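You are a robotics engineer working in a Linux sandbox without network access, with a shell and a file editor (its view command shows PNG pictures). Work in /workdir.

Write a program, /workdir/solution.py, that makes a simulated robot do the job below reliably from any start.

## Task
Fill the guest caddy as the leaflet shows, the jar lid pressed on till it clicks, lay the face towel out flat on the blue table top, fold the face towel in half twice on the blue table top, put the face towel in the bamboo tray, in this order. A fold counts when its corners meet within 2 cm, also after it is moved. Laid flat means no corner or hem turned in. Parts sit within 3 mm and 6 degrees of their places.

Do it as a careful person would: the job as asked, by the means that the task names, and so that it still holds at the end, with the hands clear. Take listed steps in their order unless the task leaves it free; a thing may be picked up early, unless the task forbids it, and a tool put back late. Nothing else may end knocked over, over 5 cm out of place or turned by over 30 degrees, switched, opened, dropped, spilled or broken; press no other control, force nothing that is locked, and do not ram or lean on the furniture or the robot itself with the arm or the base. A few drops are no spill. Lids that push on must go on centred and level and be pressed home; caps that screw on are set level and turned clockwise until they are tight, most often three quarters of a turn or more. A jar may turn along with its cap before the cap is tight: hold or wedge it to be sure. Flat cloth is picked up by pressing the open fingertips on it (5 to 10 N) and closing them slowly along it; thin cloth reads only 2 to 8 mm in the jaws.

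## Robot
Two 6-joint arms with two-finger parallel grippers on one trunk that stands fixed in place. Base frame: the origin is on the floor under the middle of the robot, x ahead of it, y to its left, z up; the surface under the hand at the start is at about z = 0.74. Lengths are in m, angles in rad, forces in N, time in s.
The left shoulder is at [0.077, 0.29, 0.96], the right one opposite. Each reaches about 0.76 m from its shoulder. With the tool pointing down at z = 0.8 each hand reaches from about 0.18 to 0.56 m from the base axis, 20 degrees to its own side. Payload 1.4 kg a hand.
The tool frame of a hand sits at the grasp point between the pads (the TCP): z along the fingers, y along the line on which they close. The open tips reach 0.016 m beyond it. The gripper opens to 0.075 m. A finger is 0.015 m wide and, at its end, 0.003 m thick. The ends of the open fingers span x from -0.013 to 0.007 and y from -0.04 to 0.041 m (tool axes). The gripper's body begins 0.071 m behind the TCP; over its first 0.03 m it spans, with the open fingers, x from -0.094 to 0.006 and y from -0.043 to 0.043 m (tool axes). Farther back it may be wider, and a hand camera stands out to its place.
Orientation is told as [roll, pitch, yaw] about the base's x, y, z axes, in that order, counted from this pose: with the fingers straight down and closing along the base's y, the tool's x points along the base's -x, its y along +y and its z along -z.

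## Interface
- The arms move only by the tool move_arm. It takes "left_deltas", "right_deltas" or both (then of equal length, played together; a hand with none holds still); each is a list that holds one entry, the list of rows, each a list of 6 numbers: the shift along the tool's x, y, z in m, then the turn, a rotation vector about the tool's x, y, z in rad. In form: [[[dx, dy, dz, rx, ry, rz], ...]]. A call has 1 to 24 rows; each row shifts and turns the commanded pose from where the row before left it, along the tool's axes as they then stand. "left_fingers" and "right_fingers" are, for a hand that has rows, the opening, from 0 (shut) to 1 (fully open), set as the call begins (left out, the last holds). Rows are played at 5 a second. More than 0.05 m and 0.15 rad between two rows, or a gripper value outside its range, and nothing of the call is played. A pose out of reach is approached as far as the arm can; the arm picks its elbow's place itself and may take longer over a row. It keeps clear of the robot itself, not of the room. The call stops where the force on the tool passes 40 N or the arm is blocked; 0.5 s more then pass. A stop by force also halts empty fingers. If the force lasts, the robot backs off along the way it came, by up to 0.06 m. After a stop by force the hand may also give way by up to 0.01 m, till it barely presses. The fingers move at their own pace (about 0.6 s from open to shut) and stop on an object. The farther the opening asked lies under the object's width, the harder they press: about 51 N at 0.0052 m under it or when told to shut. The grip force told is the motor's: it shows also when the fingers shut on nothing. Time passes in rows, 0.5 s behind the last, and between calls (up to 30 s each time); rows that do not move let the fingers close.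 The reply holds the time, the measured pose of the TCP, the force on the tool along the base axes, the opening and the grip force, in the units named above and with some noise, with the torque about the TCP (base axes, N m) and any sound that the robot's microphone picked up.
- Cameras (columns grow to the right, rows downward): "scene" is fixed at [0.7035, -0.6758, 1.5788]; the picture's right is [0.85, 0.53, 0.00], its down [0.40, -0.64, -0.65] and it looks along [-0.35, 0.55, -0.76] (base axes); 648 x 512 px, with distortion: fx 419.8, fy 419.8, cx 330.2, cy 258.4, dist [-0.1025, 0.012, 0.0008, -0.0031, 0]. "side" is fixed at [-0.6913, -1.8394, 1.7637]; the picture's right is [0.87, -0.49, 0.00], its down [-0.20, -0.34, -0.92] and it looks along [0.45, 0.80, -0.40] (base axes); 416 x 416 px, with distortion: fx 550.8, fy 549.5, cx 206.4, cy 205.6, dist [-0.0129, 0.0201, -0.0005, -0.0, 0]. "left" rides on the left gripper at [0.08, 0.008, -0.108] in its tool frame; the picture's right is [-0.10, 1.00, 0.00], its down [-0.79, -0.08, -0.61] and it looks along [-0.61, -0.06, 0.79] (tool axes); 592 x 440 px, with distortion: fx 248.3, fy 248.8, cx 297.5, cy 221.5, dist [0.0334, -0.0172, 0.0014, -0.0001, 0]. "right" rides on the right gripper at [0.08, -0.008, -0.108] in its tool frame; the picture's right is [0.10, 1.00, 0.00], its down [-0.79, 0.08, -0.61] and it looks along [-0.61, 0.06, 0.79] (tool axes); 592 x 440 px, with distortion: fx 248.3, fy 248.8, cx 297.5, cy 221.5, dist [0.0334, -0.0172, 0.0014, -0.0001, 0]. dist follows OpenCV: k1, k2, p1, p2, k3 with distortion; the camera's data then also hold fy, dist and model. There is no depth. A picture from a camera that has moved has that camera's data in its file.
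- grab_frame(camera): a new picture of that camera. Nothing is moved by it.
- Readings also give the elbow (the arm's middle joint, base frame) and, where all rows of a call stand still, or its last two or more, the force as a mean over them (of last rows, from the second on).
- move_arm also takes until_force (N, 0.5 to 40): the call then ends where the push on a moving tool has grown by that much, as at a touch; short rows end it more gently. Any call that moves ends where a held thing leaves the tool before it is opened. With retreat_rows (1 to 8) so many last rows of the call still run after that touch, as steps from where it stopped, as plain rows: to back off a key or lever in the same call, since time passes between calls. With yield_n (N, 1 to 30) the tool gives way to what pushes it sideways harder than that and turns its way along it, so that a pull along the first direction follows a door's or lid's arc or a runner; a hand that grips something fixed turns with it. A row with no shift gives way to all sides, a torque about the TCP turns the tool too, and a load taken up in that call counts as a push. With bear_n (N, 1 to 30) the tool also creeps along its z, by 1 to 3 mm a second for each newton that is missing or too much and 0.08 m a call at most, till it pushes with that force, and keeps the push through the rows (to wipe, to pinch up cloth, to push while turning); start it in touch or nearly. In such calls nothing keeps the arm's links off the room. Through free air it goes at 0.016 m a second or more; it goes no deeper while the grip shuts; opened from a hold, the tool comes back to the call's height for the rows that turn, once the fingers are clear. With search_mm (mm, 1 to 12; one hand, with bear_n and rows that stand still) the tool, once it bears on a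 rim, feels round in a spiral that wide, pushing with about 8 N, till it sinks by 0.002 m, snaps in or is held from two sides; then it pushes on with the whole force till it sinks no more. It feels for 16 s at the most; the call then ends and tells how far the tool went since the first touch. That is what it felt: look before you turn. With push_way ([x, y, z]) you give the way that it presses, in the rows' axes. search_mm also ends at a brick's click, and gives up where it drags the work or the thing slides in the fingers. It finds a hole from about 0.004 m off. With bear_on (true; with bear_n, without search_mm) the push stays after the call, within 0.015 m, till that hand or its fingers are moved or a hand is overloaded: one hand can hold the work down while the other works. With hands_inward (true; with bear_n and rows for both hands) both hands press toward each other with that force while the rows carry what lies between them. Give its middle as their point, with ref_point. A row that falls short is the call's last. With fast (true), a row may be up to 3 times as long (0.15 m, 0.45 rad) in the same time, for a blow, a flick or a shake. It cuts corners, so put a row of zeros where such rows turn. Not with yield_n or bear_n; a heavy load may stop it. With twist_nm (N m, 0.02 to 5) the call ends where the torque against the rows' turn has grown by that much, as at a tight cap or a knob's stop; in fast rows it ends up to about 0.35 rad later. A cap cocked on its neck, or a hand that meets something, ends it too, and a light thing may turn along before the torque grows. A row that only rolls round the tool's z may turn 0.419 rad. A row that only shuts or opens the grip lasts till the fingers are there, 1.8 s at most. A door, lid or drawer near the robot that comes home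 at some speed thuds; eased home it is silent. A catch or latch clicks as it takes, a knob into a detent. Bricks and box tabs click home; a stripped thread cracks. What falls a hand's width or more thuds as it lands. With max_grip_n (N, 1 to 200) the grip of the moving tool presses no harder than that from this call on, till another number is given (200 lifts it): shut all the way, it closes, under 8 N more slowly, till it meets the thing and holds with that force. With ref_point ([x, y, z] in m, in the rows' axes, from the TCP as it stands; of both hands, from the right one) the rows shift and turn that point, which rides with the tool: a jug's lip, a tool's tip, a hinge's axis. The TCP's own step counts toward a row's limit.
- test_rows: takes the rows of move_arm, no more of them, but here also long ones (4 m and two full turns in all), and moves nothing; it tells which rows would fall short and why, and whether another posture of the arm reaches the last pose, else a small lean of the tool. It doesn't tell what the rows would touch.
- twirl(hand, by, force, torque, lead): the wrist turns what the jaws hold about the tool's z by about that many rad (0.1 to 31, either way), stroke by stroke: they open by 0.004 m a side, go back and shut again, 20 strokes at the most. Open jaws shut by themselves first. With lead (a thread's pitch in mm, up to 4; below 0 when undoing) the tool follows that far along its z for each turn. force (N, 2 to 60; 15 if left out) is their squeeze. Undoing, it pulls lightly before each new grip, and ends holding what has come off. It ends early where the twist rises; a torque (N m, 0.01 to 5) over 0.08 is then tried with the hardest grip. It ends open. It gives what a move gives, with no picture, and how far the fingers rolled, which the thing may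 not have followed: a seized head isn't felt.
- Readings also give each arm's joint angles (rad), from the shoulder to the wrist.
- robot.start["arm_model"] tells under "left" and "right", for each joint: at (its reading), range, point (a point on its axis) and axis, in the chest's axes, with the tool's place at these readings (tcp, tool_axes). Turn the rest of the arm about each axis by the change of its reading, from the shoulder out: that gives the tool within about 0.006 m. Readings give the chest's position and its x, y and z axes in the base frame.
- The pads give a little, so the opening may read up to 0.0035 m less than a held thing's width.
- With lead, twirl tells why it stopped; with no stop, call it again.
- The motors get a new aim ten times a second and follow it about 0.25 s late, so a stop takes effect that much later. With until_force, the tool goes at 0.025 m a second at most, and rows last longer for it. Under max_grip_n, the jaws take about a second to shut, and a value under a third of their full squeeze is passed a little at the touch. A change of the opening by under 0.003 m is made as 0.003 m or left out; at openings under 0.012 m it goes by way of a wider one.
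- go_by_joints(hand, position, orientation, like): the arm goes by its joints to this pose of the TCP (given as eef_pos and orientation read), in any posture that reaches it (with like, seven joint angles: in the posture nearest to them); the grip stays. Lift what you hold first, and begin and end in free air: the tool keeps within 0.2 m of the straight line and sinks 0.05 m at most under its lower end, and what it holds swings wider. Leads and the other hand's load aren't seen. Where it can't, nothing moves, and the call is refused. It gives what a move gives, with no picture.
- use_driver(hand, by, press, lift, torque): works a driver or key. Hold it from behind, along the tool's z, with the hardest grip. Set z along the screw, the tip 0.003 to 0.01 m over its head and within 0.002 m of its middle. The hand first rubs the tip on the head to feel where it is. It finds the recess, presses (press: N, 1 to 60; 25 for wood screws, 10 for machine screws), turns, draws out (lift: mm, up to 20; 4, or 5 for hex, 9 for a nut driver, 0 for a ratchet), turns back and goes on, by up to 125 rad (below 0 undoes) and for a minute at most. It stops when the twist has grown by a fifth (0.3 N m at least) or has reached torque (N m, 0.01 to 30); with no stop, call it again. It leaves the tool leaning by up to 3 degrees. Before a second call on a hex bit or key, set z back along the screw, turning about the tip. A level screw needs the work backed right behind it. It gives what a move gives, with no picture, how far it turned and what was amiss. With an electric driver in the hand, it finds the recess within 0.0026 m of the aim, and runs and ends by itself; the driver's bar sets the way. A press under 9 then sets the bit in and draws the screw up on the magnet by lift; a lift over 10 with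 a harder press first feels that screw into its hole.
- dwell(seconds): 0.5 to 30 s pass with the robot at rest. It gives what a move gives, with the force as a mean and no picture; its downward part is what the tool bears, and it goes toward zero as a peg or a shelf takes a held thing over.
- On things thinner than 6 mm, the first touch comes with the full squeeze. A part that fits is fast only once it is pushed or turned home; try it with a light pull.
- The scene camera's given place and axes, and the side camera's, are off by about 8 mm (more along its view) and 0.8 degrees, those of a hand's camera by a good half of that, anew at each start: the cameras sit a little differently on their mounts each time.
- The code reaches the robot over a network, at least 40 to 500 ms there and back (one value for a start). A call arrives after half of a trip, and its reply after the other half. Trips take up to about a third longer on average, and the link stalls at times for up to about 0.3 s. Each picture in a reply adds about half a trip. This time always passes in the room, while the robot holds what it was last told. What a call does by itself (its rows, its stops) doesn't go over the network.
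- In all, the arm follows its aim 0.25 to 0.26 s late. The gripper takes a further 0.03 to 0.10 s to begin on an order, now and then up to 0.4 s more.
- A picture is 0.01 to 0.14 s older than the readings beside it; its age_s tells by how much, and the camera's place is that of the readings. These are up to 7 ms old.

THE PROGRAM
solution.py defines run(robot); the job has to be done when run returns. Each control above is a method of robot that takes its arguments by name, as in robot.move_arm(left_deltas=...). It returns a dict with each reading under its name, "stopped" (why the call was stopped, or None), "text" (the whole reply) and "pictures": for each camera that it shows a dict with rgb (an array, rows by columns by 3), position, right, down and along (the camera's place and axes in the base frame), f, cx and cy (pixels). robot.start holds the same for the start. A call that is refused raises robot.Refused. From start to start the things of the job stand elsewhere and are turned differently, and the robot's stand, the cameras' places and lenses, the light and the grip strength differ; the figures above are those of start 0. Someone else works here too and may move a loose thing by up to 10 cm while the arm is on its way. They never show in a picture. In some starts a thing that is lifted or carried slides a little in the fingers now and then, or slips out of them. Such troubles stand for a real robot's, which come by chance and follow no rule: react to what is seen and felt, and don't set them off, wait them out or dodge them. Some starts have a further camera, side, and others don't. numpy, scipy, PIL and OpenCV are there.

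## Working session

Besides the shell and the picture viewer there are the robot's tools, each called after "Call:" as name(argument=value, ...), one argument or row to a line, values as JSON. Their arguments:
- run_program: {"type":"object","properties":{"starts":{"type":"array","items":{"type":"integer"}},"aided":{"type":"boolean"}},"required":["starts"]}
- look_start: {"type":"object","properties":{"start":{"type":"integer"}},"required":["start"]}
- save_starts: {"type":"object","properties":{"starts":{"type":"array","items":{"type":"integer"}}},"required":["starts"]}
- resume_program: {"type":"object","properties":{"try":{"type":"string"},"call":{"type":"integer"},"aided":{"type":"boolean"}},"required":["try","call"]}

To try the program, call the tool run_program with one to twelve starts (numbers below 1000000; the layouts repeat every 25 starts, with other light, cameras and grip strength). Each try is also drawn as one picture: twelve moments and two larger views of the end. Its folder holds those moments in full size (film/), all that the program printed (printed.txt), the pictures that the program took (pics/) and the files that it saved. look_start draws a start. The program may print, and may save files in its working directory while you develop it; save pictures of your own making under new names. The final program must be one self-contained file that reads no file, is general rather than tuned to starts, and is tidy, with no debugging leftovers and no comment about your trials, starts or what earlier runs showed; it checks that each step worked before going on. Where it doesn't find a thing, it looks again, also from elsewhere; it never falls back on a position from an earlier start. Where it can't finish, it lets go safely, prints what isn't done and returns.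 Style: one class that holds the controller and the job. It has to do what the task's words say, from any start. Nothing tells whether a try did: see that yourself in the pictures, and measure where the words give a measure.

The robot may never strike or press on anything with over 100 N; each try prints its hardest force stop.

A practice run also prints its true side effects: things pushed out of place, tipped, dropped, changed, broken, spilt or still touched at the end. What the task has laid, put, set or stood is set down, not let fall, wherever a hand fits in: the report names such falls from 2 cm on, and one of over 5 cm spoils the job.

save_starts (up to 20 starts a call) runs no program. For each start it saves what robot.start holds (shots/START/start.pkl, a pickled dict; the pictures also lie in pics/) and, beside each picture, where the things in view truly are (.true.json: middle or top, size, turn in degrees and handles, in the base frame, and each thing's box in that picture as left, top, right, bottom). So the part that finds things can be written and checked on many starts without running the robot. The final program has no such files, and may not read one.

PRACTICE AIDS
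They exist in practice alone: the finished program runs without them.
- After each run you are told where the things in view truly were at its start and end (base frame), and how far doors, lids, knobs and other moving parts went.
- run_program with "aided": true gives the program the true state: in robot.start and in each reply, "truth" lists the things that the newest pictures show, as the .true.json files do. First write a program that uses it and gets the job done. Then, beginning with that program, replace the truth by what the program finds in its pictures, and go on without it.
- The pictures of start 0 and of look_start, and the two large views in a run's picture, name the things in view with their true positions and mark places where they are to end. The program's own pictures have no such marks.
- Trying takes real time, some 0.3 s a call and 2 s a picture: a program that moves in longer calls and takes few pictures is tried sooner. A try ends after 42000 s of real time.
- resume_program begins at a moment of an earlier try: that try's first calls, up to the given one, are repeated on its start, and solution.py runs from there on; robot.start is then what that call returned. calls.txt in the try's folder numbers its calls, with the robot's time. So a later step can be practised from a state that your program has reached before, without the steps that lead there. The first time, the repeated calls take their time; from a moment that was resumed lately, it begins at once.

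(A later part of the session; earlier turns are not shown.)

Call:
run_program(
  starts=[1,26,51,6,31,56,7,32,57,15,40,65],
  aided=true,
)

```text
start 1: the program ran to its end; ended at 19 s after 13 calls; force stops 0; side effects: none; picture: runs/045_start1/film.png
truly, at the start (base frame, m): tooth mug middle [0.414, 0.314, 0.782], turned -97.0 degrees; balm jar middle [0.301, 0.327, 0.767], turned -106.0 degrees; soap dish middle [0.385, 0.088, 0.753], turned -152.0 degrees; lotion bottle middle [0.445, 0.168, 0.784], turned -90.0 degrees; guest soap middle [0.39, 0.394, 0.751], turned -112.0 degrees; jar lid middle [0.341, 0.194, 0.747], turned -49.0 degrees; face towel middle [0.511, -0.2, 0.762], its own corners [[0.58, -0.107, 0.743], [0.553, -0.245, 0.743], [0.546, -0.296, 0.744], [0.394, -0.121, 0.749]], 31% lying open; blue table top top [0.63, -0.12, 0.74], turned -90.0 degrees; bamboo tray top [0.455, -0.47, 0.745], turned -90.0 degrees; guest caddy middle [0.53, 0.19, 0.751], turned -90.0 degrees; bamboo tray middle [0.455, -0.47, 0.751], turned -90.0 degrees
truly, at the end (base frame, m): tooth mug middle [0.414, 0.314, 0.782], turned -97.0 degrees; balm jar middle [0.301, 0.327, 0.767], turned -106.0 degrees; soap dish middle [0.385, 0.088, 0.753], turned -152.0 degrees; lotion bottle middle [0.445, 0.168, 0.784], turned -90.0 degrees; guest soap middle [0.39, 0.394, 0.751], turned -112.0 degrees; jar lid middle [0.341, 0.194, 0.747], turned -49.0 degrees; face towel middle [0.511, -0.2, 0.762], its own corners [[0.58, -0.107, 0.743], [0.553, -0.245, 0.743], [0.546, -0.296, 0.744], [0.394, -0.121, 0.749]], 31% lying open; blue table top top [0.63, -0.12, 0.74], turned -90.0 degrees; bamboo tray top [0.455, -0.47, 0.745], turned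 -90.0 degrees; bamboo tray middle [0.455, -0.47, 0.751], turned -90.0 degrees; guest caddy middle [0.53, 0.19, 0.751], turned -90.0 degrees
el
    views.append(self.look(hand))
                 ~~~~~~~~~^^^^^^
  File "solution.py", line 1981, in look
    STATES[_T[1] + 1] = pickle.dumps({k: v for k, v in vars(self).items() if k not in ('robot', 'arms') and k != 'reading'} | {'reading': {k: v for k, v in self.reading.items() if k not in ('pictures', 'text')}})
                        ~~~~~~~~~~~~^^^^^^^^^^^^^^^^^^^^^^^^^^^^^^^^^^^^^^^^^^^^^^^^^^^^^^^^^^^^^^^^^^^^^^^^^^^^^^^^^^^^^^^^^^^^^^^^^^^^^^^^^^^^^^^^^^^^^^^^^^^^^^^^^^^^^^^^^^^^^^^^^^^^^^^^^^^^^^^^^^^^^^^^^^^^^^^^
AttributeError: Can't get local object 'main.<locals>.limited'

start 26: the program ran to its end; ended at 18 s after 13 calls; force stops 0; side effects: none; picture: runs/045_start26/film.png
truly, at the start (base frame, m): tooth mug middle [0.414, 0.314, 0.782], turned -97.0 degrees; balm jar middle [0.301, 0.327, 0.767], turned -106.0 degrees; soap dish middle [0.385, 0.088, 0.753], turned -152.0 degrees; lotion bottle middle [0.445, 0.168, 0.784], turned -90.0 degrees; guest soap middle [0.39, 0.394, 0.751], turned -112.0 degrees; jar lid middle [0.341, 0.194, 0.747], turned -49.0 degrees; face towel middle [0.511, -0.2, 0.762], its own corners [[0.58, -0.107, 0.743], [0.553, -0.245, 0.743], [0.546, -0.296, 0.744], [0.394, -0.121, 0.749]], 31% lying open; blue table top top [0.63, -0.12, 0.74], turned -90.0 degrees; bamboo tray top [0.455, -0.47, 0.745], turned -90.0 degrees; guest caddy middle [0.53, 0.19, 0.751], turned -90.0 degrees; bamboo tray middle [0.455, -0.47, 0.751], turned -90.0 degrees
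truly, at the end (base frame, m): tooth mug middle [0.414, 0.314, 0.782], turned -97.0 degrees; balm jar middle [0.301, 0.327, 0.767], turned -106.0 degrees; soap dish middle [0.385, 0.088, 0.753], turned -152.0 degrees; lotion bottle middle [0.445, 0.168, 0.784], turned -90.0 degrees; guest soap middle [0.39, 0.394, 0.751], turned -112.0 degrees; jar lid middle [0.341, 0.194, 0.747], turned -49.0 degrees; face towel middle [0.511, -0.2, 0.762], its own corners [[0.58, -0.107, 0.743], [0.553, -0.245, 0.743], [0.546, -0.296, 0.744], [0.394, -0.121, 0.749]], 31% lying open; blue table top top [0.63, -0.12, 0.74], turned -90.0 degrees; bamboo tray top [0.455, -0.47, 0.745], turned -90.0 degrees; bamboo tray middle [0.455, -0.47, 0.751], turned -90.0 degrees; guest caddy middle [0.53, 0.19, 0.751], turned -90.0 degrees
el
    views.append(self.look(hand))
                 ~~~~~~~~~^^^^^^
  File "solution.py", line 1981, in look
    STATES[_T[1] + 1] = pickle.dumps({k: v for k, v in vars(self).items() if k not in ('robot', 'arms') and k != 'reading'} | {'reading': {k: v for k, v in self.reading.items() if k not in ('pictures', 'text')}})
                        ~~~~~~~~~~~~^^^^^^^^^^^^^^^^^^^^^^^^^^^^^^^^^^^^^^^^^^^^^^^^^^^^^^^^^^^^^^^^^^^^^^^^^^^^^^^^^^^^^^^^^^^^^^^^^^^^^^^^^^^^^^^^^^^^^^^^^^^^^^^^^^^^^^^^^^^^^^^^^^^^^^^^^^^^^^^^^^^^^^^^^^^^^^^^
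AttributeError: Can't get local object 'main.<locals>.limited'

start 51: the program ran to its end; ended at 22 s after 14 calls; force stops 0; side effects: none; picture: runs/045_start51/film.png
truly, at the start (base frame, m): tooth mug middle [0.414, 0.314, 0.782], turned -97.0 degrees; balm jar middle [0.301, 0.327, 0.767], turned -106.0 degrees; soap dish middle [0.385, 0.088, 0.753], turned -152.0 degrees; lotion bottle middle [0.445, 0.168, 0.784], turned -90.0 degrees; guest soap middle [0.39, 0.394, 0.751], turned -112.0 degrees; jar lid middle [0.341, 0.194, 0.747], turned -49.0 degrees; face towel middle [0.511, -0.2, 0.762], its own corners [[0.58, -0.107, 0.743], [0.553, -0.245, 0.743], [0.546, -0.296, 0.744], [0.394, -0.121, 0.749]], 31% lying open; blue table top top [0.63, -0.12, 0.74], turned -90.0 degrees; bamboo tray top [0.455, -0.47, 0.745], turned -90.0 degrees; guest caddy middle [0.53, 0.19, 0.751], turned -90.0 degrees; bamboo tray middle [0.455, -0.47, 0.751], turned -90.0 degrees
truly, at the end (base frame, m): tooth mug middle [0.414, 0.314, 0.782], turned -97.0 degrees; balm jar middle [0.301, 0.327, 0.767], turned -106.0 degrees; soap dish middle [0.385, 0.088, 0.753], turned -152.0 degrees; lotion bottle middle [0.445, 0.168, 0.784], turned -90.0 degrees; guest soap middle [0.39, 0.394, 0.751], turned -112.0 degrees; jar lid middle [0.341, 0.194, 0.747], turned -49.0 degrees; face towel middle [0.511, -0.2, 0.762], its own corners [[0.58, -0.107, 0.743], [0.553, -0.245, 0.743], [0.546, -0.296, 0.744], [0.394, -0.121, 0.749]], 31% lying open; blue table top top [0.63, -0.12, 0.74], turned -90.0 degrees; bamboo tray top [0.455, -0.47, 0.745], turned -90.0 degrees; guest caddy middle [0.53, 0.19, 0.751], turned -90.0 degrees; bamboo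 tray middle [0.455, -0.47, 0.751], turned -90.0 degrees
el
    views.append(self.look(hand))
                 ~~~~~~~~~^^^^^^
  File "solution.py", line 1981, in look
    STATES[_T[1] + 1] = pickle.dumps({k: v for k, v in vars(self).items() if k not in ('robot', 'arms') and k != 'reading'} | {'reading': {k: v for k, v in self.reading.items() if k not in ('pictures', 'text')}})
                        ~~~~~~~~~~~~^^^^^^^^^^^^^^^^^^^^^^^^^^^^^^^^^^^^^^^^^^^^^^^^^^^^^^^^^^^^^^^^^^^^^^^^^^^^^^^^^^^^^^^^^^^^^^^^^^^^^^^^^^^^^^^^^^^^^^^^^^^^^^^^^^^^^^^^^^^^^^^^^^^^^^^^^^^^^^^^^^^^^^^^^^^^^^^^
AttributeError: Can't get local object 'main.<locals>.limited'

start 6: the program ran to its end; ended at 21 s after 13 calls; force stops 0; side effects: none; picture: runs/045_start6/film.png
truly, at the start (base frame, m): tooth mug middle [0.426, 0.554, 0.782], turned 162.0 degrees; balm jar middle [0.328, 0.45, 0.767], turned 18.0 degrees; soap dish middle [0.294, 0.345, 0.753], turned 9.0 degrees; lotion bottle middle [0.255, 0.212, 0.784], turned -48.0 degrees; guest soap middle [0.258, 0.562, 0.751], turned 3.0 degrees; jar lid middle [0.385, 0.342, 0.747], turned -173.0 degrees; face towel middle [0.525, -0.006, 0.761], its own corners [[0.555, 0.11, 0.743], [0.57, -0.038, 0.743], [0.578, -0.097, 0.748], [0.406, 0.057, 0.749]], 33% lying open; blue table top top [0.58, 0.03, 0.74], turned -90.0 degrees; bamboo tray top [0.405, -0.32, 0.745], turned -90.0 degrees; bamboo tray middle [0.405, -0.32, 0.751], turned -90.0 degrees; guest caddy middle [0.48, 0.34, 0.751], turned -90.0 degrees
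truly, at the end (base frame, m): tooth mug middle [0.426, 0.554, 0.782], turned 162.0 degrees; balm jar middle [0.328, 0.45, 0.767], turned 18.0 degrees; soap dish middle [0.294, 0.345, 0.753], turned 9.0 degrees; lotion bottle middle [0.255, 0.212, 0.784], turned -48.0 degrees; guest soap middle [0.258, 0.562, 0.751], turned 3.0 degrees; jar lid middle [0.385, 0.342, 0.747], turned -173.0 degrees; face towel middle [0.525, -0.006, 0.761], its own corners [[0.555, 0.11, 0.743], [0.57, -0.038, 0.743], [0.578, -0.097, 0.748], [0.406, 0.057, 0.749]], 33% lying open; blue table top top [0.58, 0.03, 0.74], turned -90.0 degrees; bamboo tray top [0.405, -0.32, 0.745], turned -90.0 degrees; guest caddy middle [0.48, 0.34, 0.751], turned -90.0 degrees; bamboo tray middle [0.405, -0.32, 0.751], turned -90.0 degrees
el
    views.append(self.look(hand))
                 ~~~~~~~~~^^^^^^
  File "solution.py", line 1981, in look
    STATES[_T[1] + 1] = pickle.dumps({k: v for k, v in vars(self).items() if k not in ('robot', 'arms') and k != 'reading'} | {'reading': {k: v for k, v in self.reading.items() if k not in ('pictures', 'text')}})
                        ~~~~~~~~~~~~^^^^^^^^^^^^^^^^^^^^^^^^^^^^^^^^^^^^^^^^^^^^^^^^^^^^^^^^^^^^^^^^^^^^^^^^^^^^^^^^^^^^^^^^^^^^^^^^^^^^^^^^^^^^^^^^^^^^^^^^^^^^^^^^^^^^^^^^^^^^^^^^^^^^^^^^^^^^^^^^^^^^^^^^^^^^^^^^
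AttributeError: Can't get local object 'main.<locals>.limited'

start 31: the program ran to its end; ended at 21 s after 13 calls; force stops 0; side effects: none; picture: runs/045_start31/film.png
truly, at the start (base frame, m): tooth mug middle [0.426, 0.554, 0.782], turned 162.0 degrees; balm jar middle [0.328, 0.45, 0.767], turned 18.0 degrees; soap dish middle [0.294, 0.345, 0.753], turned 9.0 degrees; lotion bottle middle [0.255, 0.212, 0.784], turned -48.0 degrees; guest soap middle [0.258, 0.562, 0.751], turned 3.0 degrees; jar lid middle [0.385, 0.342, 0.747], turned -173.0 degrees; face towel middle [0.525, -0.006, 0.761], its own corners [[0.555, 0.11, 0.743], [0.57, -0.038, 0.743], [0.578, -0.097, 0.748], [0.406, 0.057, 0.749]], 33% lying open; blue table top top [0.58, 0.03, 0.74], turned -90.0 degrees; bamboo tray top [0.405, -0.32, 0.745], turned -90.0 degrees; guest caddy middle [0.48, 0.34, 0.751], turned -90.0 degrees; bamboo tray middle [0.405, -0.32, 0.751], turned -90.0 degrees; leaflet middle [0.671, 0.308, 0.873], turned -93.0 degrees
truly, at the end (base frame, m): tooth mug middle [0.426, 0.554, 0.782], turned 162.0 degrees; balm jar middle [0.328, 0.45, 0.767], turned 18.0 degrees; soap dish middle [0.294, 0.345, 0.753], turned 9.0 degrees; lotion bottle middle [0.255, 0.212, 0.784], turned -48.0 degrees; guest soap middle [0.258, 0.562, 0.751], turned 3.0 degrees; jar lid middle [0.385, 0.342, 0.747], turned -173.0 degrees; face towel middle [0.525, -0.006, 0.761], its own corners [[0.555, 0.11, 0.743], [0.57, -0.038, 0.743], [0.578, -0.097, 0.748], [0.406, 0.057, 0.749]], 33% lying open; blue table top top [0.58, 0.03, 0.74], turned -90.0 degrees; bamboo tray top [0.405, -0.32, 0.745], turned -90.0 degrees; guest caddy middle [0.48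, 0.34, 0.751], turned -90.0 degrees; bamboo tray middle [0.405, -0.32, 0.751], turned -90.0 degrees; leaflet middle [0.671, 0.308, 0.873], turned -93.0 degrees
el
    views.append(self.look(hand))
                 ~~~~~~~~~^^^^^^
  File "solution.py", line 1981, in look
    STATES[_T[1] + 1] = pickle.dumps({k: v for k, v in vars(self).items() if k not in ('robot', 'arms') and k != 'reading'} | {'reading': {k: v for k, v in self.reading.items() if k not in ('pictures', 'text')}})
                        ~~~~~~~~~~~~^^^^^^^^^^^^^^^^^^^^^^^^^^^^^^^^^^^^^^^^^^^^^^^^^^^^^^^^^^^^^^^^^^^^^^^^^^^^^^^^^^^^^^^^^^^^^^^^^^^^^^^^^^^^^^^^^^^^^^^^^^^^^^^^^^^^^^^^^^^^^^^^^^^^^^^^^^^^^^^^^^^^^^^^^^^^^^^^
AttributeError: Can't get local object 'main.<locals>.limited'

start 56: the program ran to its end; ended at 21 s after 13 calls; force stops 0; side effects: none; picture: runs/045_start56/film.png
truly, at the start (base frame, m): tooth mug middle [0.426, 0.553, 0.782], turned 162.0 degrees; balm jar middle [0.328, 0.45, 0.767], turned 18.0 degrees; soap dish middle [0.294, 0.345, 0.753], turned 9.0 degrees; lotion bottle middle [0.255, 0.212, 0.784], turned -48.0 degrees; guest soap middle [0.259, 0.562, 0.751], turned 3.0 degrees; jar lid middle [0.385, 0.342, 0.747], turned -173.0 degrees; face towel middle [0.525, -0.006, 0.761], its own corners [[0.555, 0.11, 0.743], [0.57, -0.038, 0.743], [0.578, -0.097, 0.748], [0.406, 0.057, 0.749]], 33% lying open; bamboo tray top [0.405, -0.32, 0.745], turned -90.0 degrees; guest caddy middle [0.48, 0.34, 0.751], turned -90.0 degrees; leaflet middle [0.671, 0.307, 0.873], turned -93.0 degrees; bamboo tray middle [0.405, -0.32, 0.751], turned -90.0 degrees
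truly, at the end (base frame, m): tooth mug middle [0.426, 0.553, 0.782], turned 162.0 degrees; balm jar middle [0.328, 0.45, 0.767], turned 18.0 degrees; soap dish middle [0.294, 0.345, 0.753], turned 9.0 degrees; lotion bottle middle [0.255, 0.212, 0.784], turned -48.0 degrees; guest soap middle [0.259, 0.562, 0.751], turned 3.0 degrees; jar lid middle [0.385, 0.342, 0.747], turned -173.0 degrees; face towel middle [0.525, -0.006, 0.761], its own corners [[0.555, 0.11, 0.743], [0.57, -0.038, 0.743], [0.578, -0.097, 0.748], [0.406, 0.057, 0.749]], 33% lying open; blue table top top [0.58, 0.03, 0.74], turned -90.0 degrees; bamboo tray top [0.405, -0.32, 0.745], turned -90.0 degrees; guest caddy middle [0.48, 0.34, 0.751], turned -90.0 degrees; bamboo tray middle [0.405, -0.32, 0.751], turned -90.0 degrees; leaflet middle [0.671, 0.307, 0.873], turned -93.0 degrees
el
    views.append(self.look(hand))
                 ~~~~~~~~~^^^^^^
  File "solution.py", line 1981, in look
    STATES[_T[1] + 1] = pickle.dumps({k: v for k, v in vars(self).items() if k not in ('robot', 'arms') and k != 'reading'} | {'reading': {k: v for k, v in self.reading.items() if k not in ('pictures', 'text')}})
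                        ~~~~~~~~~~~~^^^^^^^^^^^^^^^^^^^^^^^^^^^^^^^^^^^^^^^^^^^^^^^^^^^^^^^^^^^^^^^^^^^^^^^^^^^^^^^^^^^^^^^^^^^^^^^^^^^^^^^^^^^^^^^^^^^^^^^^^^^^^^^^^^^^^^^^^^^^^^^^^^^^^^^^^^^^^^^^^^^^^^^^^^^^^^^^
AttributeError: Can't get local object 'main.<locals>.limited'

start 7: the program ran to its end; ended at 17 s after 13 calls; force stops 0; side effects: none; picture: runs/045_start7/film.png
truly, at the start (base frame, m): tooth mug middle [0.402, 0.377, 0.782], turned 29.0 degrees; balm jar middle [0.385, 0.21, 0.767], turned -111.0 degrees; soap dish middle [0.301, 0.107, 0.753], turned -19.0 degrees; lotion bottle middle [0.39, 0.053, 0.784], turned 155.0 degrees; guest soap middle [0.266, 0.241, 0.751], turned -28.0 degrees; jar lid middle [0.286, 0.332, 0.747], turned 150.0 degrees; face towel middle [0.444, -0.266, 0.759], its own corners [[0.523, -0.179, 0.743], [0.472, -0.318, 0.743], [0.454, -0.372, 0.747], [0.342, -0.162, 0.749]], 35% lying open; blue table top top [0.58, -0.17, 0.74], turned -90.0 degrees; bamboo tray top [0.405, -0.52, 0.745], turned -90.0 degrees; guest caddy middle [0.48, 0.14, 0.751], turned -90.0 degrees
truly, at the end (base frame, m): tooth mug middle [0.402, 0.377, 0.782], turned 29.0 degrees; balm jar middle [0.385, 0.21, 0.767], turned -111.0 degrees; soap dish middle [0.301, 0.107, 0.753], turned -19.0 degrees; lotion bottle middle [0.39, 0.053, 0.784], turned 155.0 degrees; guest soap middle [0.266, 0.241, 0.751], turned -28.0 degrees; jar lid middle [0.286, 0.332, 0.747], turned 150.0 degrees; face towel middle [0.444, -0.266, 0.759], its own corners [[0.523, -0.179, 0.743], [0.472, -0.318, 0.743], [0.454, -0.372, 0.747], [0.342, -0.162, 0.749]], 35% lying open; blue table top top [0.58, -0.17, 0.74], turned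 -90.0 degrees; bamboo tray top [0.405, -0.52, 0.745], turned -90.0 degrees; guest caddy middle [0.48, 0.14, 0.751], turned -90.0 degrees; bamboo tray middle [0.405, -0.52, 0.751], turned -90.0 degrees
el
    views.append(self.look(hand))
                 ~~~~~~~~~^^^^^^
  File "solution.py", line 1981, in look
    STATES[_T[1] + 1] = pickle.dumps({k: v for k, v in vars(self).items() if k not in ('robot', 'arms') and k != 'reading'} | {'reading': {k: v for k, v in self.reading.items() if k not in ('pictures', 'text')}})
                        ~~~~~~~~~~~~^^^^^^^^^^^^^^^^^^^^^^^^^^^^^^^^^^^^^^^^^^^^^^^^^^^^^^^^^^^^^^^^^^^^^^^^^^^^^^^^^^^^^^^^^^^^^^^^^^^^^^^^^^^^^^^^^^^^^^^^^^^^^^^^^^^^^^^^^^^^^^^^^^^^^^^^^^^^^^^^^^^^^^^^^^^^^^^^
AttributeError: Can't get local object 'main.<locals>.limited'

start 32: the program ran to its end; ended at 19 s after 13 calls; force stops 0; side effects: none; picture: runs/045_start32/film.png
truly, at the start (base frame, m): tooth mug middle [0.402, 0.377, 0.782], turned 29.0 degrees; balm jar middle [0.385, 0.21, 0.767], turned -111.0 degrees; soap dish middle [0.301, 0.107, 0.753], turned -19.0 degrees; lotion bottle middle [0.39, 0.053, 0.784], turned 155.0 degrees; guest soap middle [0.266, 0.241, 0.751], turned -28.0 degrees; jar lid middle [0.286, 0.332, 0.747], turned 150.0 degrees; face towel middle [0.444, -0.266, 0.759], its own corners [[0.523, -0.179, 0.743], [0.472, -0.318, 0.743], [0.454, -0.372, 0.747], [0.342, -0.162, 0.749]], 35% lying open; blue table top top [0.58, -0.17, 0.74], turned -90.0 degrees; bamboo tray top [0.405, -0.52, 0.745], turned -90.0 degrees; guest caddy middle [0.48, 0.14, 0.751], turned -90.0 degrees; bamboo tray middle [0.405, -0.52, 0.751], turned -90.0 degrees
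truly, at the end (base frame, m): tooth mug middle [0.402, 0.377, 0.782], turned 29.0 degrees; balm jar middle [0.385, 0.21, 0.767], turned -111.0 degrees; soap dish middle [0.301, 0.107, 0.753], turned -19.0 degrees; lotion bottle middle [0.39, 0.053, 0.784], turned 155.0 degrees; guest soap middle [0.266, 0.241, 0.751], turned -28.0 degrees; jar lid middle [0.286, 0.332, 0.747], turned 150.0 degrees; face towel middle [0.444, -0.266, 0.759], its own corners [[0.523, -0.179, 0.743], [0.472, -0.318, 0.743], [0.454, -0.372, 0.747], [0.342, -0.162, 0.749]], 35% lying open; blue table top top [0.58, -0.17, 0.74], turned -90.0 degrees; bamboo tray top [0.405, -0.52, 0.745], turned -90.0 degrees; bamboo tray middle [0.405, -0.52, 0.751], turned -90.0 degrees; guest caddy middle [0.48, 0.14, 0.751], turned -90.0 degrees
el
    views.append(self.look(hand))
                 ~~~~~~~~~^^^^^^
  File "solution.py", line 1981, in look
    STATES[_T[1] + 1] = pickle.dumps({k: v for k, v in vars(self).items() if k not in ('robot', 'arms') and k != 'reading'} | {'reading': {k: v for k, v in self.reading.items() if k not in ('pictures', 'text')}})
                        ~~~~~~~~~~~~^^^^^^^^^^^^^^^^^^^^^^^^^^^^^^^^^^^^^^^^^^^^^^^^^^^^^^^^^^^^^^^^^^^^^^^^^^^^^^^^^^^^^^^^^^^^^^^^^^^^^^^^^^^^^^^^^^^^^^^^^^^^^^^^^^^^^^^^^^^^^^^^^^^^^^^^^^^^^^^^^^^^^^^^^^^^^^^^
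AttributeError: Can't get local object 'main.<locals>.limited'

start 57: the program ran to its end; ended at 20 s after 13 calls; force stops 0; side effects: none; picture: runs/045_start57/film.png
truly, at the start (base frame, m): tooth mug middle [0.402, 0.377, 0.782], turned 29.0 degrees; balm jar middle [0.385, 0.21, 0.767], turned -111.0 degrees; soap dish middle [0.301, 0.107, 0.753], turned -19.0 degrees; lotion bottle middle [0.39, 0.053, 0.784], turned 155.0 degrees; guest soap middle [0.266, 0.241, 0.751], turned -28.0 degrees; jar lid middle [0.286, 0.332, 0.747], turned 150.0 degrees; face towel middle [0.444, -0.266, 0.759], its own corners [[0.523, -0.179, 0.743], [0.472, -0.318, 0.743], [0.454, -0.372, 0.747], [0.342, -0.162, 0.749]], 35% lying open; blue table top top [0.58, -0.17, 0.74], turned -90.0 degrees; bamboo tray top [0.405, -0.52, 0.745], turned -90.0 degrees; bamboo tray middle [0.405, -0.52, 0.751], turned -90.0 degrees; guest caddy middle [0.48, 0.14, 0.751], turned -90.0 degrees
truly, at the end (base frame, m): tooth mug middle [0.402, 0.377, 0.782], turned 29.0 degrees; balm jar middle [0.385, 0.21, 0.767], turned -111.0 degrees; soap dish middle [0.301, 0.107, 0.753], turned -19.0 degrees; lotion bottle middle [0.39, 0.053, 0.784], turned 155.0 degrees; guest soap middle [0.266, 0.241, 0.751], turned -28.0 degrees; jar lid middle [0.286, 0.332, 0.747], turned 150.0 degrees; face towel middle [0.444, -0.266, 0.759], its own corners [[0.523, -0.179, 0.743], [0.472, -0.318, 0.743], [0.454, -0.372, 0.747], [0.342, -0.162, 0.749]], 35% lying open; blue table top top [0.58, -0.17, 0.74], turned -90.0 degrees; bamboo tray top [0.405, -0.52, 0.745], turned -90.0 degrees; guest caddy middle [0.48, 0.14, 0.751], turned -90.0 degrees; bamboo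 tray middle [0.405, -0.52, 0.751], turned -90.0 degrees
el
    views.append(self.look(hand))
                 ~~~~~~~~~^^^^^^
  File "solution.py", line 1981, in look
    STATES[_T[1] + 1] = pickle.dumps({k: v for k, v in vars(self).items() if k not in ('robot', 'arms') and k != 'reading'} | {'reading': {k: v for k, v in self.reading.items() if k not in ('pictures', 'text')}})
                        ~~~~~~~~~~~~^^^^^^^^^^^^^^^^^^^^^^^^^^^^^^^^^^^^^^^^^^^^^^^^^^^^^^^^^^^^^^^^^^^^^^^^^^^^^^^^^^^^^^^^^^^^^^^^^^^^^^^^^^^^^^^^^^^^^^^^^^^^^^^^^^^^^^^^^^^^^^^^^^^^^^^^^^^^^^^^^^^^^^^^^^^^^^^^
AttributeError: Can't get local object 'main.<locals>.limited'

start 15: the program ran to its end; ended at 24 s after 14 calls; force stops 0; side effects: none; picture: runs/045_start15/film.png
truly, at the start (base frame, m): tooth mug middle [0.229, 0.432, 0.782], turned -3.0 degrees; balm jar middle [0.325, 0.409, 0.767], turned -77.0 degrees; soap dish middle [0.297, 0.264, 0.753], turned -113.0 degrees; lotion bottle middle [0.22, 0.306, 0.784], turned -90.0 degrees; guest soap middle [0.224, 0.524, 0.751], turned -160.0 degrees; jar lid middle [0.39, 0.57, 0.747], turned -75.0 degrees; face towel middle [0.419, 0.001, 0.76], its own corners [[0.451, 0.113, 0.743], [0.476, -0.032, 0.743], [0.484, -0.084, 0.749], [0.282, 0.04, 0.748]], 35% lying open; blue table top top [0.53, 0.03, 0.74], turned -90.0 degrees; bamboo tray top [0.355, -0.32, 0.745], turned -90.0 degrees; guest caddy middle [0.43, 0.34, 0.751], turned -90.0 degrees; bamboo tray middle [0.355, -0.32, 0.751], turned -90.0 degrees; leaflet middle [0.688, 0.348, 0.873], turned -107.0 degrees
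truly, at the end (base frame, m): tooth mug middle [0.229, 0.432, 0.782], turned -3.0 degrees; balm jar middle [0.325, 0.409, 0.767], turned -77.0 degrees; soap dish middle [0.297, 0.264, 0.753], turned -113.0 degrees; lotion bottle middle [0.22, 0.306, 0.784], turned -90.0 degrees; guest soap middle [0.224, 0.524, 0.751], turned -160.0 degrees; jar lid middle [0.39, 0.57, 0.747], turned -75.0 degrees; face towel middle [0.419, 0.001, 0.76], its own corners [[0.451, 0.113, 0.743], [0.476, -0.032, 0.743], [0.484, -0.084, 0.749], [0.282, 0.04, 0.748]], 35% lying open; blue table top top [0.53, 0.03, 0.74], turned -90.0 degrees; bamboo tray top [0.355, -0.32, 0.745], turned -90.0 degrees; guest caddy middle [0.43, 0.34, 0.751], turned -90.0 degrees; bamboo tray middle [0.355, -0.32, 0.751], turned -90.0 degrees; leaflet middle [0.688, 0.348, 0.873], turned -107.0 degrees
el
    views.append(self.look(hand))
                 ~~~~~~~~~^^^^^^
  File "solution.py", line 1981, in look
    STATES[_T[1] + 1] = pickle.dumps({k: v for k, v in vars(self).items() if k not in ('robot', 'arms') and k != 'reading'} | {'reading': {k: v for k, v in self.reading.items() if k not in ('pictures', 'text')}})
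                        ~~~~~~~~~~~~^^^^^^^^^^^^^^^^^^^^^^^^^^^^^^^^^^^^^^^^^^^^^^^^^^^^^^^^^^^^^^^^^^^^^^^^^^^^^^^^^^^^^^^^^^^^^^^^^^^^^^^^^^^^^^^^^^^^^^^^^^^^^^^^^^^^^^^^^^^^^^^^^^^^^^^^^^^^^^^^^^^^^^^^^^^^^^^^
AttributeError: Can't get local object 'main.<locals>.limited'

start 40: the program ran to its end; ended at 19 s after 14 calls; force stops 0; side effects: none; picture: runs/045_start40/film.png
truly, at the start (base frame, m): tooth mug middle [0.229, 0.432, 0.782], turned -3.0 degrees; balm jar middle [0.325, 0.409, 0.767], turned -77.0 degrees; soap dish middle [0.297, 0.264, 0.753], turned -113.0 degrees; lotion bottle middle [0.22, 0.306, 0.784], turned -90.0 degrees; guest soap middle [0.224, 0.524, 0.751], turned -160.0 degrees; jar lid middle [0.39, 0.57, 0.747], turned -75.0 degrees; face towel middle [0.419, 0.001, 0.76], its own corners [[0.451, 0.113, 0.743], [0.476, -0.032, 0.743], [0.484, -0.084, 0.749], [0.282, 0.04, 0.748]], 35% lying open; blue table top top [0.53, 0.03, 0.74], turned -90.0 degrees; bamboo tray top [0.355, -0.32, 0.745], turned -90.0 degrees; guest caddy middle [0.43, 0.34, 0.751], turned -90.0 degrees; bamboo tray middle [0.355, -0.32, 0.751], turned -90.0 degrees; leaflet middle [0.688, 0.348, 0.873], turned -107.0 degrees
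truly, at the end (base frame, m): tooth mug middle [0.229, 0.432, 0.782], turned -3.0 degrees; balm jar middle [0.325, 0.409, 0.767], turned -77.0 degrees; soap dish middle [0.297, 0.264, 0.753], turned -113.0 degrees; lotion bottle middle [0.22, 0.306, 0.784], turned -90.0 degrees; guest soap middle [0.224, 0.524, 0.751], turned -160.0 degrees; jar lid middle [0.39, 0.57, 0.747], turned -75.0 degrees; face towel middle [0.419, 0.001, 0.76], its own corners [[0.451, 0.113, 0.743], [0.476, -0.032, 0.743], [0.484, -0.084, 0.749], [0.282, 0.04, 0.748]], 35% lying open; blue table top top [0.53, 0.03, 0.74], turned -90.0 degrees; bamboo tray top [0.355, -0.32, 0.745], turned -90.0 degrees; guest caddy middle [0.43, 0.34, 0.751], turned -90.0 degrees; bamboo tray middle [0.355, -0.32, 0.751], turned -90.0 degrees; leaflet middle [0.688, 0.348, 0.873], turned -107.0 degrees
el
    views.append(self.look(hand))
                 ~~~~~~~~~^^^^^^
  File "solution.py", line 1981, in look
    STATES[_T[1] + 1] = pickle.dumps({k: v for k, v in vars(self).items() if k not in ('robot', 'arms') and k != 'reading'} | {'reading': {k: v for k, v in self.reading.items() if k not in ('pictures', 'text')}})
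                        ~~~~~~~~~~~~^^^^^^^^^^^^^^^^^^^^^^^^^^^^^^^^^^^^^^^^^^^^^^^^^^^^^^^^^^^^^^^^^^^^^^^^^^^^^^^^^^^^^^^^^^^^^^^^^^^^^^^^^^^^^^^^^^^^^^^^^^^^^^^^^^^^^^^^^^^^^^^^^^^^^^^^^^^^^^^^^^^^^^^^^^^^^^^^
AttributeError: Can't get local object 'main.<locals>.limited'

start 65: the program ran to its end; ended at 18 s after 13 calls; force stops 0; side effects: none; picture: runs/045_start65/film.png
truly, at the start (base frame, m): tooth mug middle [0.229, 0.432, 0.782], turned -3.0 degrees; balm jar middle [0.325, 0.409, 0.767], turned -77.0 degrees; soap dish middle [0.297, 0.264, 0.753], turned -113.0 degrees; lotion bottle middle [0.22, 0.306, 0.784], turned -90.0 degrees; guest soap middle [0.224, 0.524, 0.751], turned -160.0 degrees; jar lid middle [0.39, 0.57, 0.747], turned -75.0 degrees; face towel middle [0.419, 0.001, 0.76], its own corners [[0.451, 0.113, 0.743], [0.476, -0.032, 0.743], [0.484, -0.084, 0.749], [0.282, 0.04, 0.748]], 35% lying open; blue table top top [0.53, 0.03, 0.74], turned -90.0 degrees; bamboo tray top [0.355, -0.32, 0.745], turned -90.0 degrees; guest caddy middle [0.43, 0.34, 0.751], turned -90.0 degrees; bamboo tray middle [0.355, -0.32, 0.751], turned -90.0 degrees
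truly, at the end (base frame, m): tooth mug middle [0.229, 0.432, 0.782], turned -3.0 degrees; balm jar middle [0.325, 0.409, 0.767], turned -77.0 degrees; soap dish middle [0.297, 0.264, 0.753], turned -113.0 degrees; lotion bottle middle [0.22, 0.306, 0.784], turned -90.0 degrees; guest soap middle [0.224, 0.524, 0.751], turned -160.0 degrees; jar lid middle [0.39, 0.57, 0.747], turned -75.0 degrees; face towel middle [0.419, 0.001, 0.76], its own corners [[0.451, 0.113, 0.743], [0.476, -0.032, 0.743], [0.484, -0.084, 0.749], [0.282, 0.04, 0.748]], 35% lying open; blue table top top [0.53, 0.03, 0.74], turned -90.0 degrees; bamboo tray top [0.355, -0.32, 0.745], turned -90.0 degrees; guest caddy middle [0.43, 0.34, 0.751], turned -90.0 degrees; bamboo tray middle [0.355, -0.32, 0.751], turned -90.0 degrees; leaflet middle [0.688, 0.348, 0.873], turned -107.0 degrees
el
    views.append(self.look(hand))
                 ~~~~~~~~~^^^^^^
  File "solution.py", line 1981, in look
    STATES[_T[1] + 1] = pickle.dumps({k: v for k, v in vars(self).items() if k not in ('robot', 'arms') and k != 'reading'} | {'reading': {k: v for k, v in self.reading.items() if k not in ('pictures', 'text')}})
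                        ~~~~~~~~~~~~^^^^^^^^^^^^^^^^^^^^^^^^^^^^^^^^^^^^^^^^^^^^^^^^^^^^^^^^^^^^^^^^^^^^^^^^^^^^^^^^^^^^^^^^^^^^^^^^^^^^^^^^^^^^^^^^^^^^^^^^^^^^^^^^^^^^^^^^^^^^^^^^^^^^^^^^^^^^^^^^^^^^^^^^^^^^^^^^
AttributeError: Can't get local object 'main.<locals>.limited'
```

```bash
cd /workdir; dev/lg.sh 045 'VARIANT|TROUBLE|Error|STOP|\.end|END' 150 | grep -v "lay.end" | sed -E 's/\[\[.*\]\] open/ open/'
```

```text
== 1
[0 0] VARIANT fold_again {'grip': (0.03,0.42,0.42,0.016),'inside': 0.018000000000000002}
    J.do_towel(); J.park(*HANDS); rel(J,'END')
AttributeError: Can't get local object 'main.<locals>.limited'
== 15
[0 0] VARIANT fold_again {'grip': (0.048,0.25,0.25,0.024),'inside': 0.026000000000000002}
    J.do_towel(); J.park(*HANDS); rel(J,'END')
AttributeError: Can't get local object 'main.<locals>.limited'
== 26
[0 0] VARIANT fold_again {'grip': (0.036,0.33,0.7,0.024),'inside': 0.026000000000000002}
    J.do_towel(); J.park(*HANDS); rel(J,'END')
AttributeError: Can't get local object 'main.<locals>.limited'
== 31
[0 0] VARIANT fold_again {'grip': (0.036,0.33,0.7,0.024),'inside': 0.026000000000000002}
    J.do_towel(); J.park(*HANDS); rel(J,'END')
AttributeError: Can't get local object 'main.<locals>.limited'
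== 32
[0 0] VARIANT fold_again {'grip': (0.036,0.33,0.33,0.03),'inside': 0.032}
    J.do_towel(); J.park(*HANDS); rel(J,'END')
AttributeError: Can't get local object 'main.<locals>.limited'
== 40
[0 0] VARIANT fold_again {'grip': (0.03,0.42,0.42,0.016),'inside': 0.018000000000000002}
    J.do_towel(); J.park(*HANDS); rel(J,'END')
AttributeError: Can't get local object 'main.<locals>.limited'
== 51
[0 0] VARIANT fold_again {'grip': (0.036,0.33,0.33,0.03),'inside': 0.032}
    J.do_towel(); J.park(*HANDS); rel(J,'END')
AttributeError: Can't get local object 'main.<locals>.limited'
== 56
[0 0] VARIANT fold_again {'grip': (0.036,0.33,0.33,0.03),'inside': 0.032}
    J.do_towel(); J.park(*HANDS); rel(J,'END')
AttributeError: Can't get local object 'main.<locals>.limited'
== 57
[0 0] VARIANT fold_again {'grip': (0.03,0.42,0.7,0.024),'inside': 0.026000000000000002}
    J.do_towel(); J.park(*HANDS); rel(J,'END')
AttributeError: Can't get local object 'main.<locals>.limited'
== 6
[0 0] VARIANT fold_again {'grip': (0.03,0.42,0.42,0.016),'inside': 0.018000000000000002}
    J.do_towel(); J.park(*HANDS); rel(J,'END')
AttributeError: Can't get local object 'main.<locals>.limited'
== 65
[0 0] VARIANT fold_again {'grip': (0.036,0.33,0.7,0.024),'inside': 0.026000000000000002}
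    J.do_towel(); J.park(*HANDS); rel(J,'END')
AttributeError: Can't get local object 'main.<locals>.limited'
== 7
[0 0] VARIANT fold_again {'grip': (0.036,0.33,0.7,0.024),'inside': 0.026000000000000002}
    J.do_towel(); J.park(*HANDS); rel(J,'END')
AttributeError: Can't get local object 'main.<locals>.limited'
```

```bash
cd /workdir; sed -i 's/log(traceback.format_exc()); print(traceback.format_exc()\[-600:\])/log(traceback.format_exc()); print(traceback.format_exc()[-90:])/' dev/harness.py
cat > dev/x6.py <<'EOF'
GRIPS = [(.048, .25, .25, .024), (.03, .42, .42, .016), (.036, .33, .7, .024), (.036, .33, .33, .03), (.03, .42, .7, .024)]
LOOKS = [0]; _see = GuestCaddyJob.see_towel
def limited(J, *a):
    LOOKS[0] += 1
    if LOOKS[0] > 8: raise SystemError('enough')
    return _see(J, *a)
GuestCaddyJob.see_towel = limited
def main(robot):
    n = start_number(robot); g = GRIPS[(n // 25 + n % 25) % len(GRIPS)]
    vary('fold_again', grip=g, inside=round(g[3] + .002, 3))
    J = towel_job(robot)
    J.do_towel(); J.park(*HANDS); rel(J, 'END')
run = tapped(main)
EOF
dev/build.sh dev/spy.py dev/xw.py dev/x6.py; rm -rf runs/045_*
# smoke test of the harness on logged pictures: replies are replayed by kind
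cat > dev/smoke.py <<'EOF'
import sys,os,pickle,cv2,numpy as np
D=pickle.load(open('/workdir/runs/%s/log.pkl'%(sys.argv[1] if len(sys.argv)>1 else '015_start1'),'rb'))
os.makedirs('/tmp/smoke_start1',exist_ok=True); os.chdir('/tmp/smoke_start1')
for n,kw,rr in D['calls']:
    for p in (rr.get('pictures') or {}).values(): p['rgb']=cv2.imdecode(p['rgb'],1)
class R:
    Refused=RuntimeError; start=D['start']; i=0; n=0
    def __getattr__(s,name):
        def call(**kw):
            s.n+=1
            if s.n>int(sys.argv[2] if len(sys.argv)>2 else 45): raise SystemError('smoke done')
            j=next(j for j in range(s.i,len(D['calls'])) if D['calls'][j][0]==name and D['calls'][j][1].get('camera')==kw.get('camera'))
            if kw.get('camera')!='scene': s.i=j+1
            return D['calls'][j][2]
        return call
g={}; exec(compile(open('/workdir/solution.py').read(),'solution.py','exec'),g); g['run'](R())
print(os.popen('cut -c1-170 log.txt | grep -v "^  " | tail -12').read())
EOF
timeout 500 python dev/smoke.py
```

```text
2051 solution.py
Towel: the towel is not where it was seen
Towel: stopped in row 3 (left hand): the held thing left the tool; the commanded pose is now the measured one
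                                  ^^^^^^^^^^^^^^^^^^^^^^^^^^^^^^^
SystemError: smoke done

[34 109] shake.end [[565, -4, 745], [541, -247, 743], [298, -247, 743], [311, 16, 743]] open 0.84 near [244, 243, 243, 255] wide 361 [1.6, 0.0] [[571, -24, 749], [302, -3
[34 109] STEP down
[35 117] grip [(0.0413, 0.1), (0.0421, 0.1)]
[38 122] down.end [[565, -4, 745], [541, -247, 743], [298, -247, 743], [311, 16, 743]] open 0.84 near [244, 243, 243, 255] wide 361 [0.0, 0.0] [[574, -27, 750], [315, -20
[39 124] STOP stopped in row 3 (left hand): the held thing left the tool; the commanded pose is now the measured one
[39 124] TROUBLE in travel stopped in row 3 (left hand): the held thing left the tool; the commanded pose is now the measured one
[39 124] STEP down
[40 125] grip [(0.0417, 0.1), (0.0417, 0.0)]
[42 127] down.end [[565, -4, 745], [541, -247, 743], [298, -247, 743], [311, 16, 743]] open 0.84 near [244, 243, 243, 255] wide 361 [41.7, 41.7] []
[45 129] Traceback (most recent call last):
SystemError: smoke done
```

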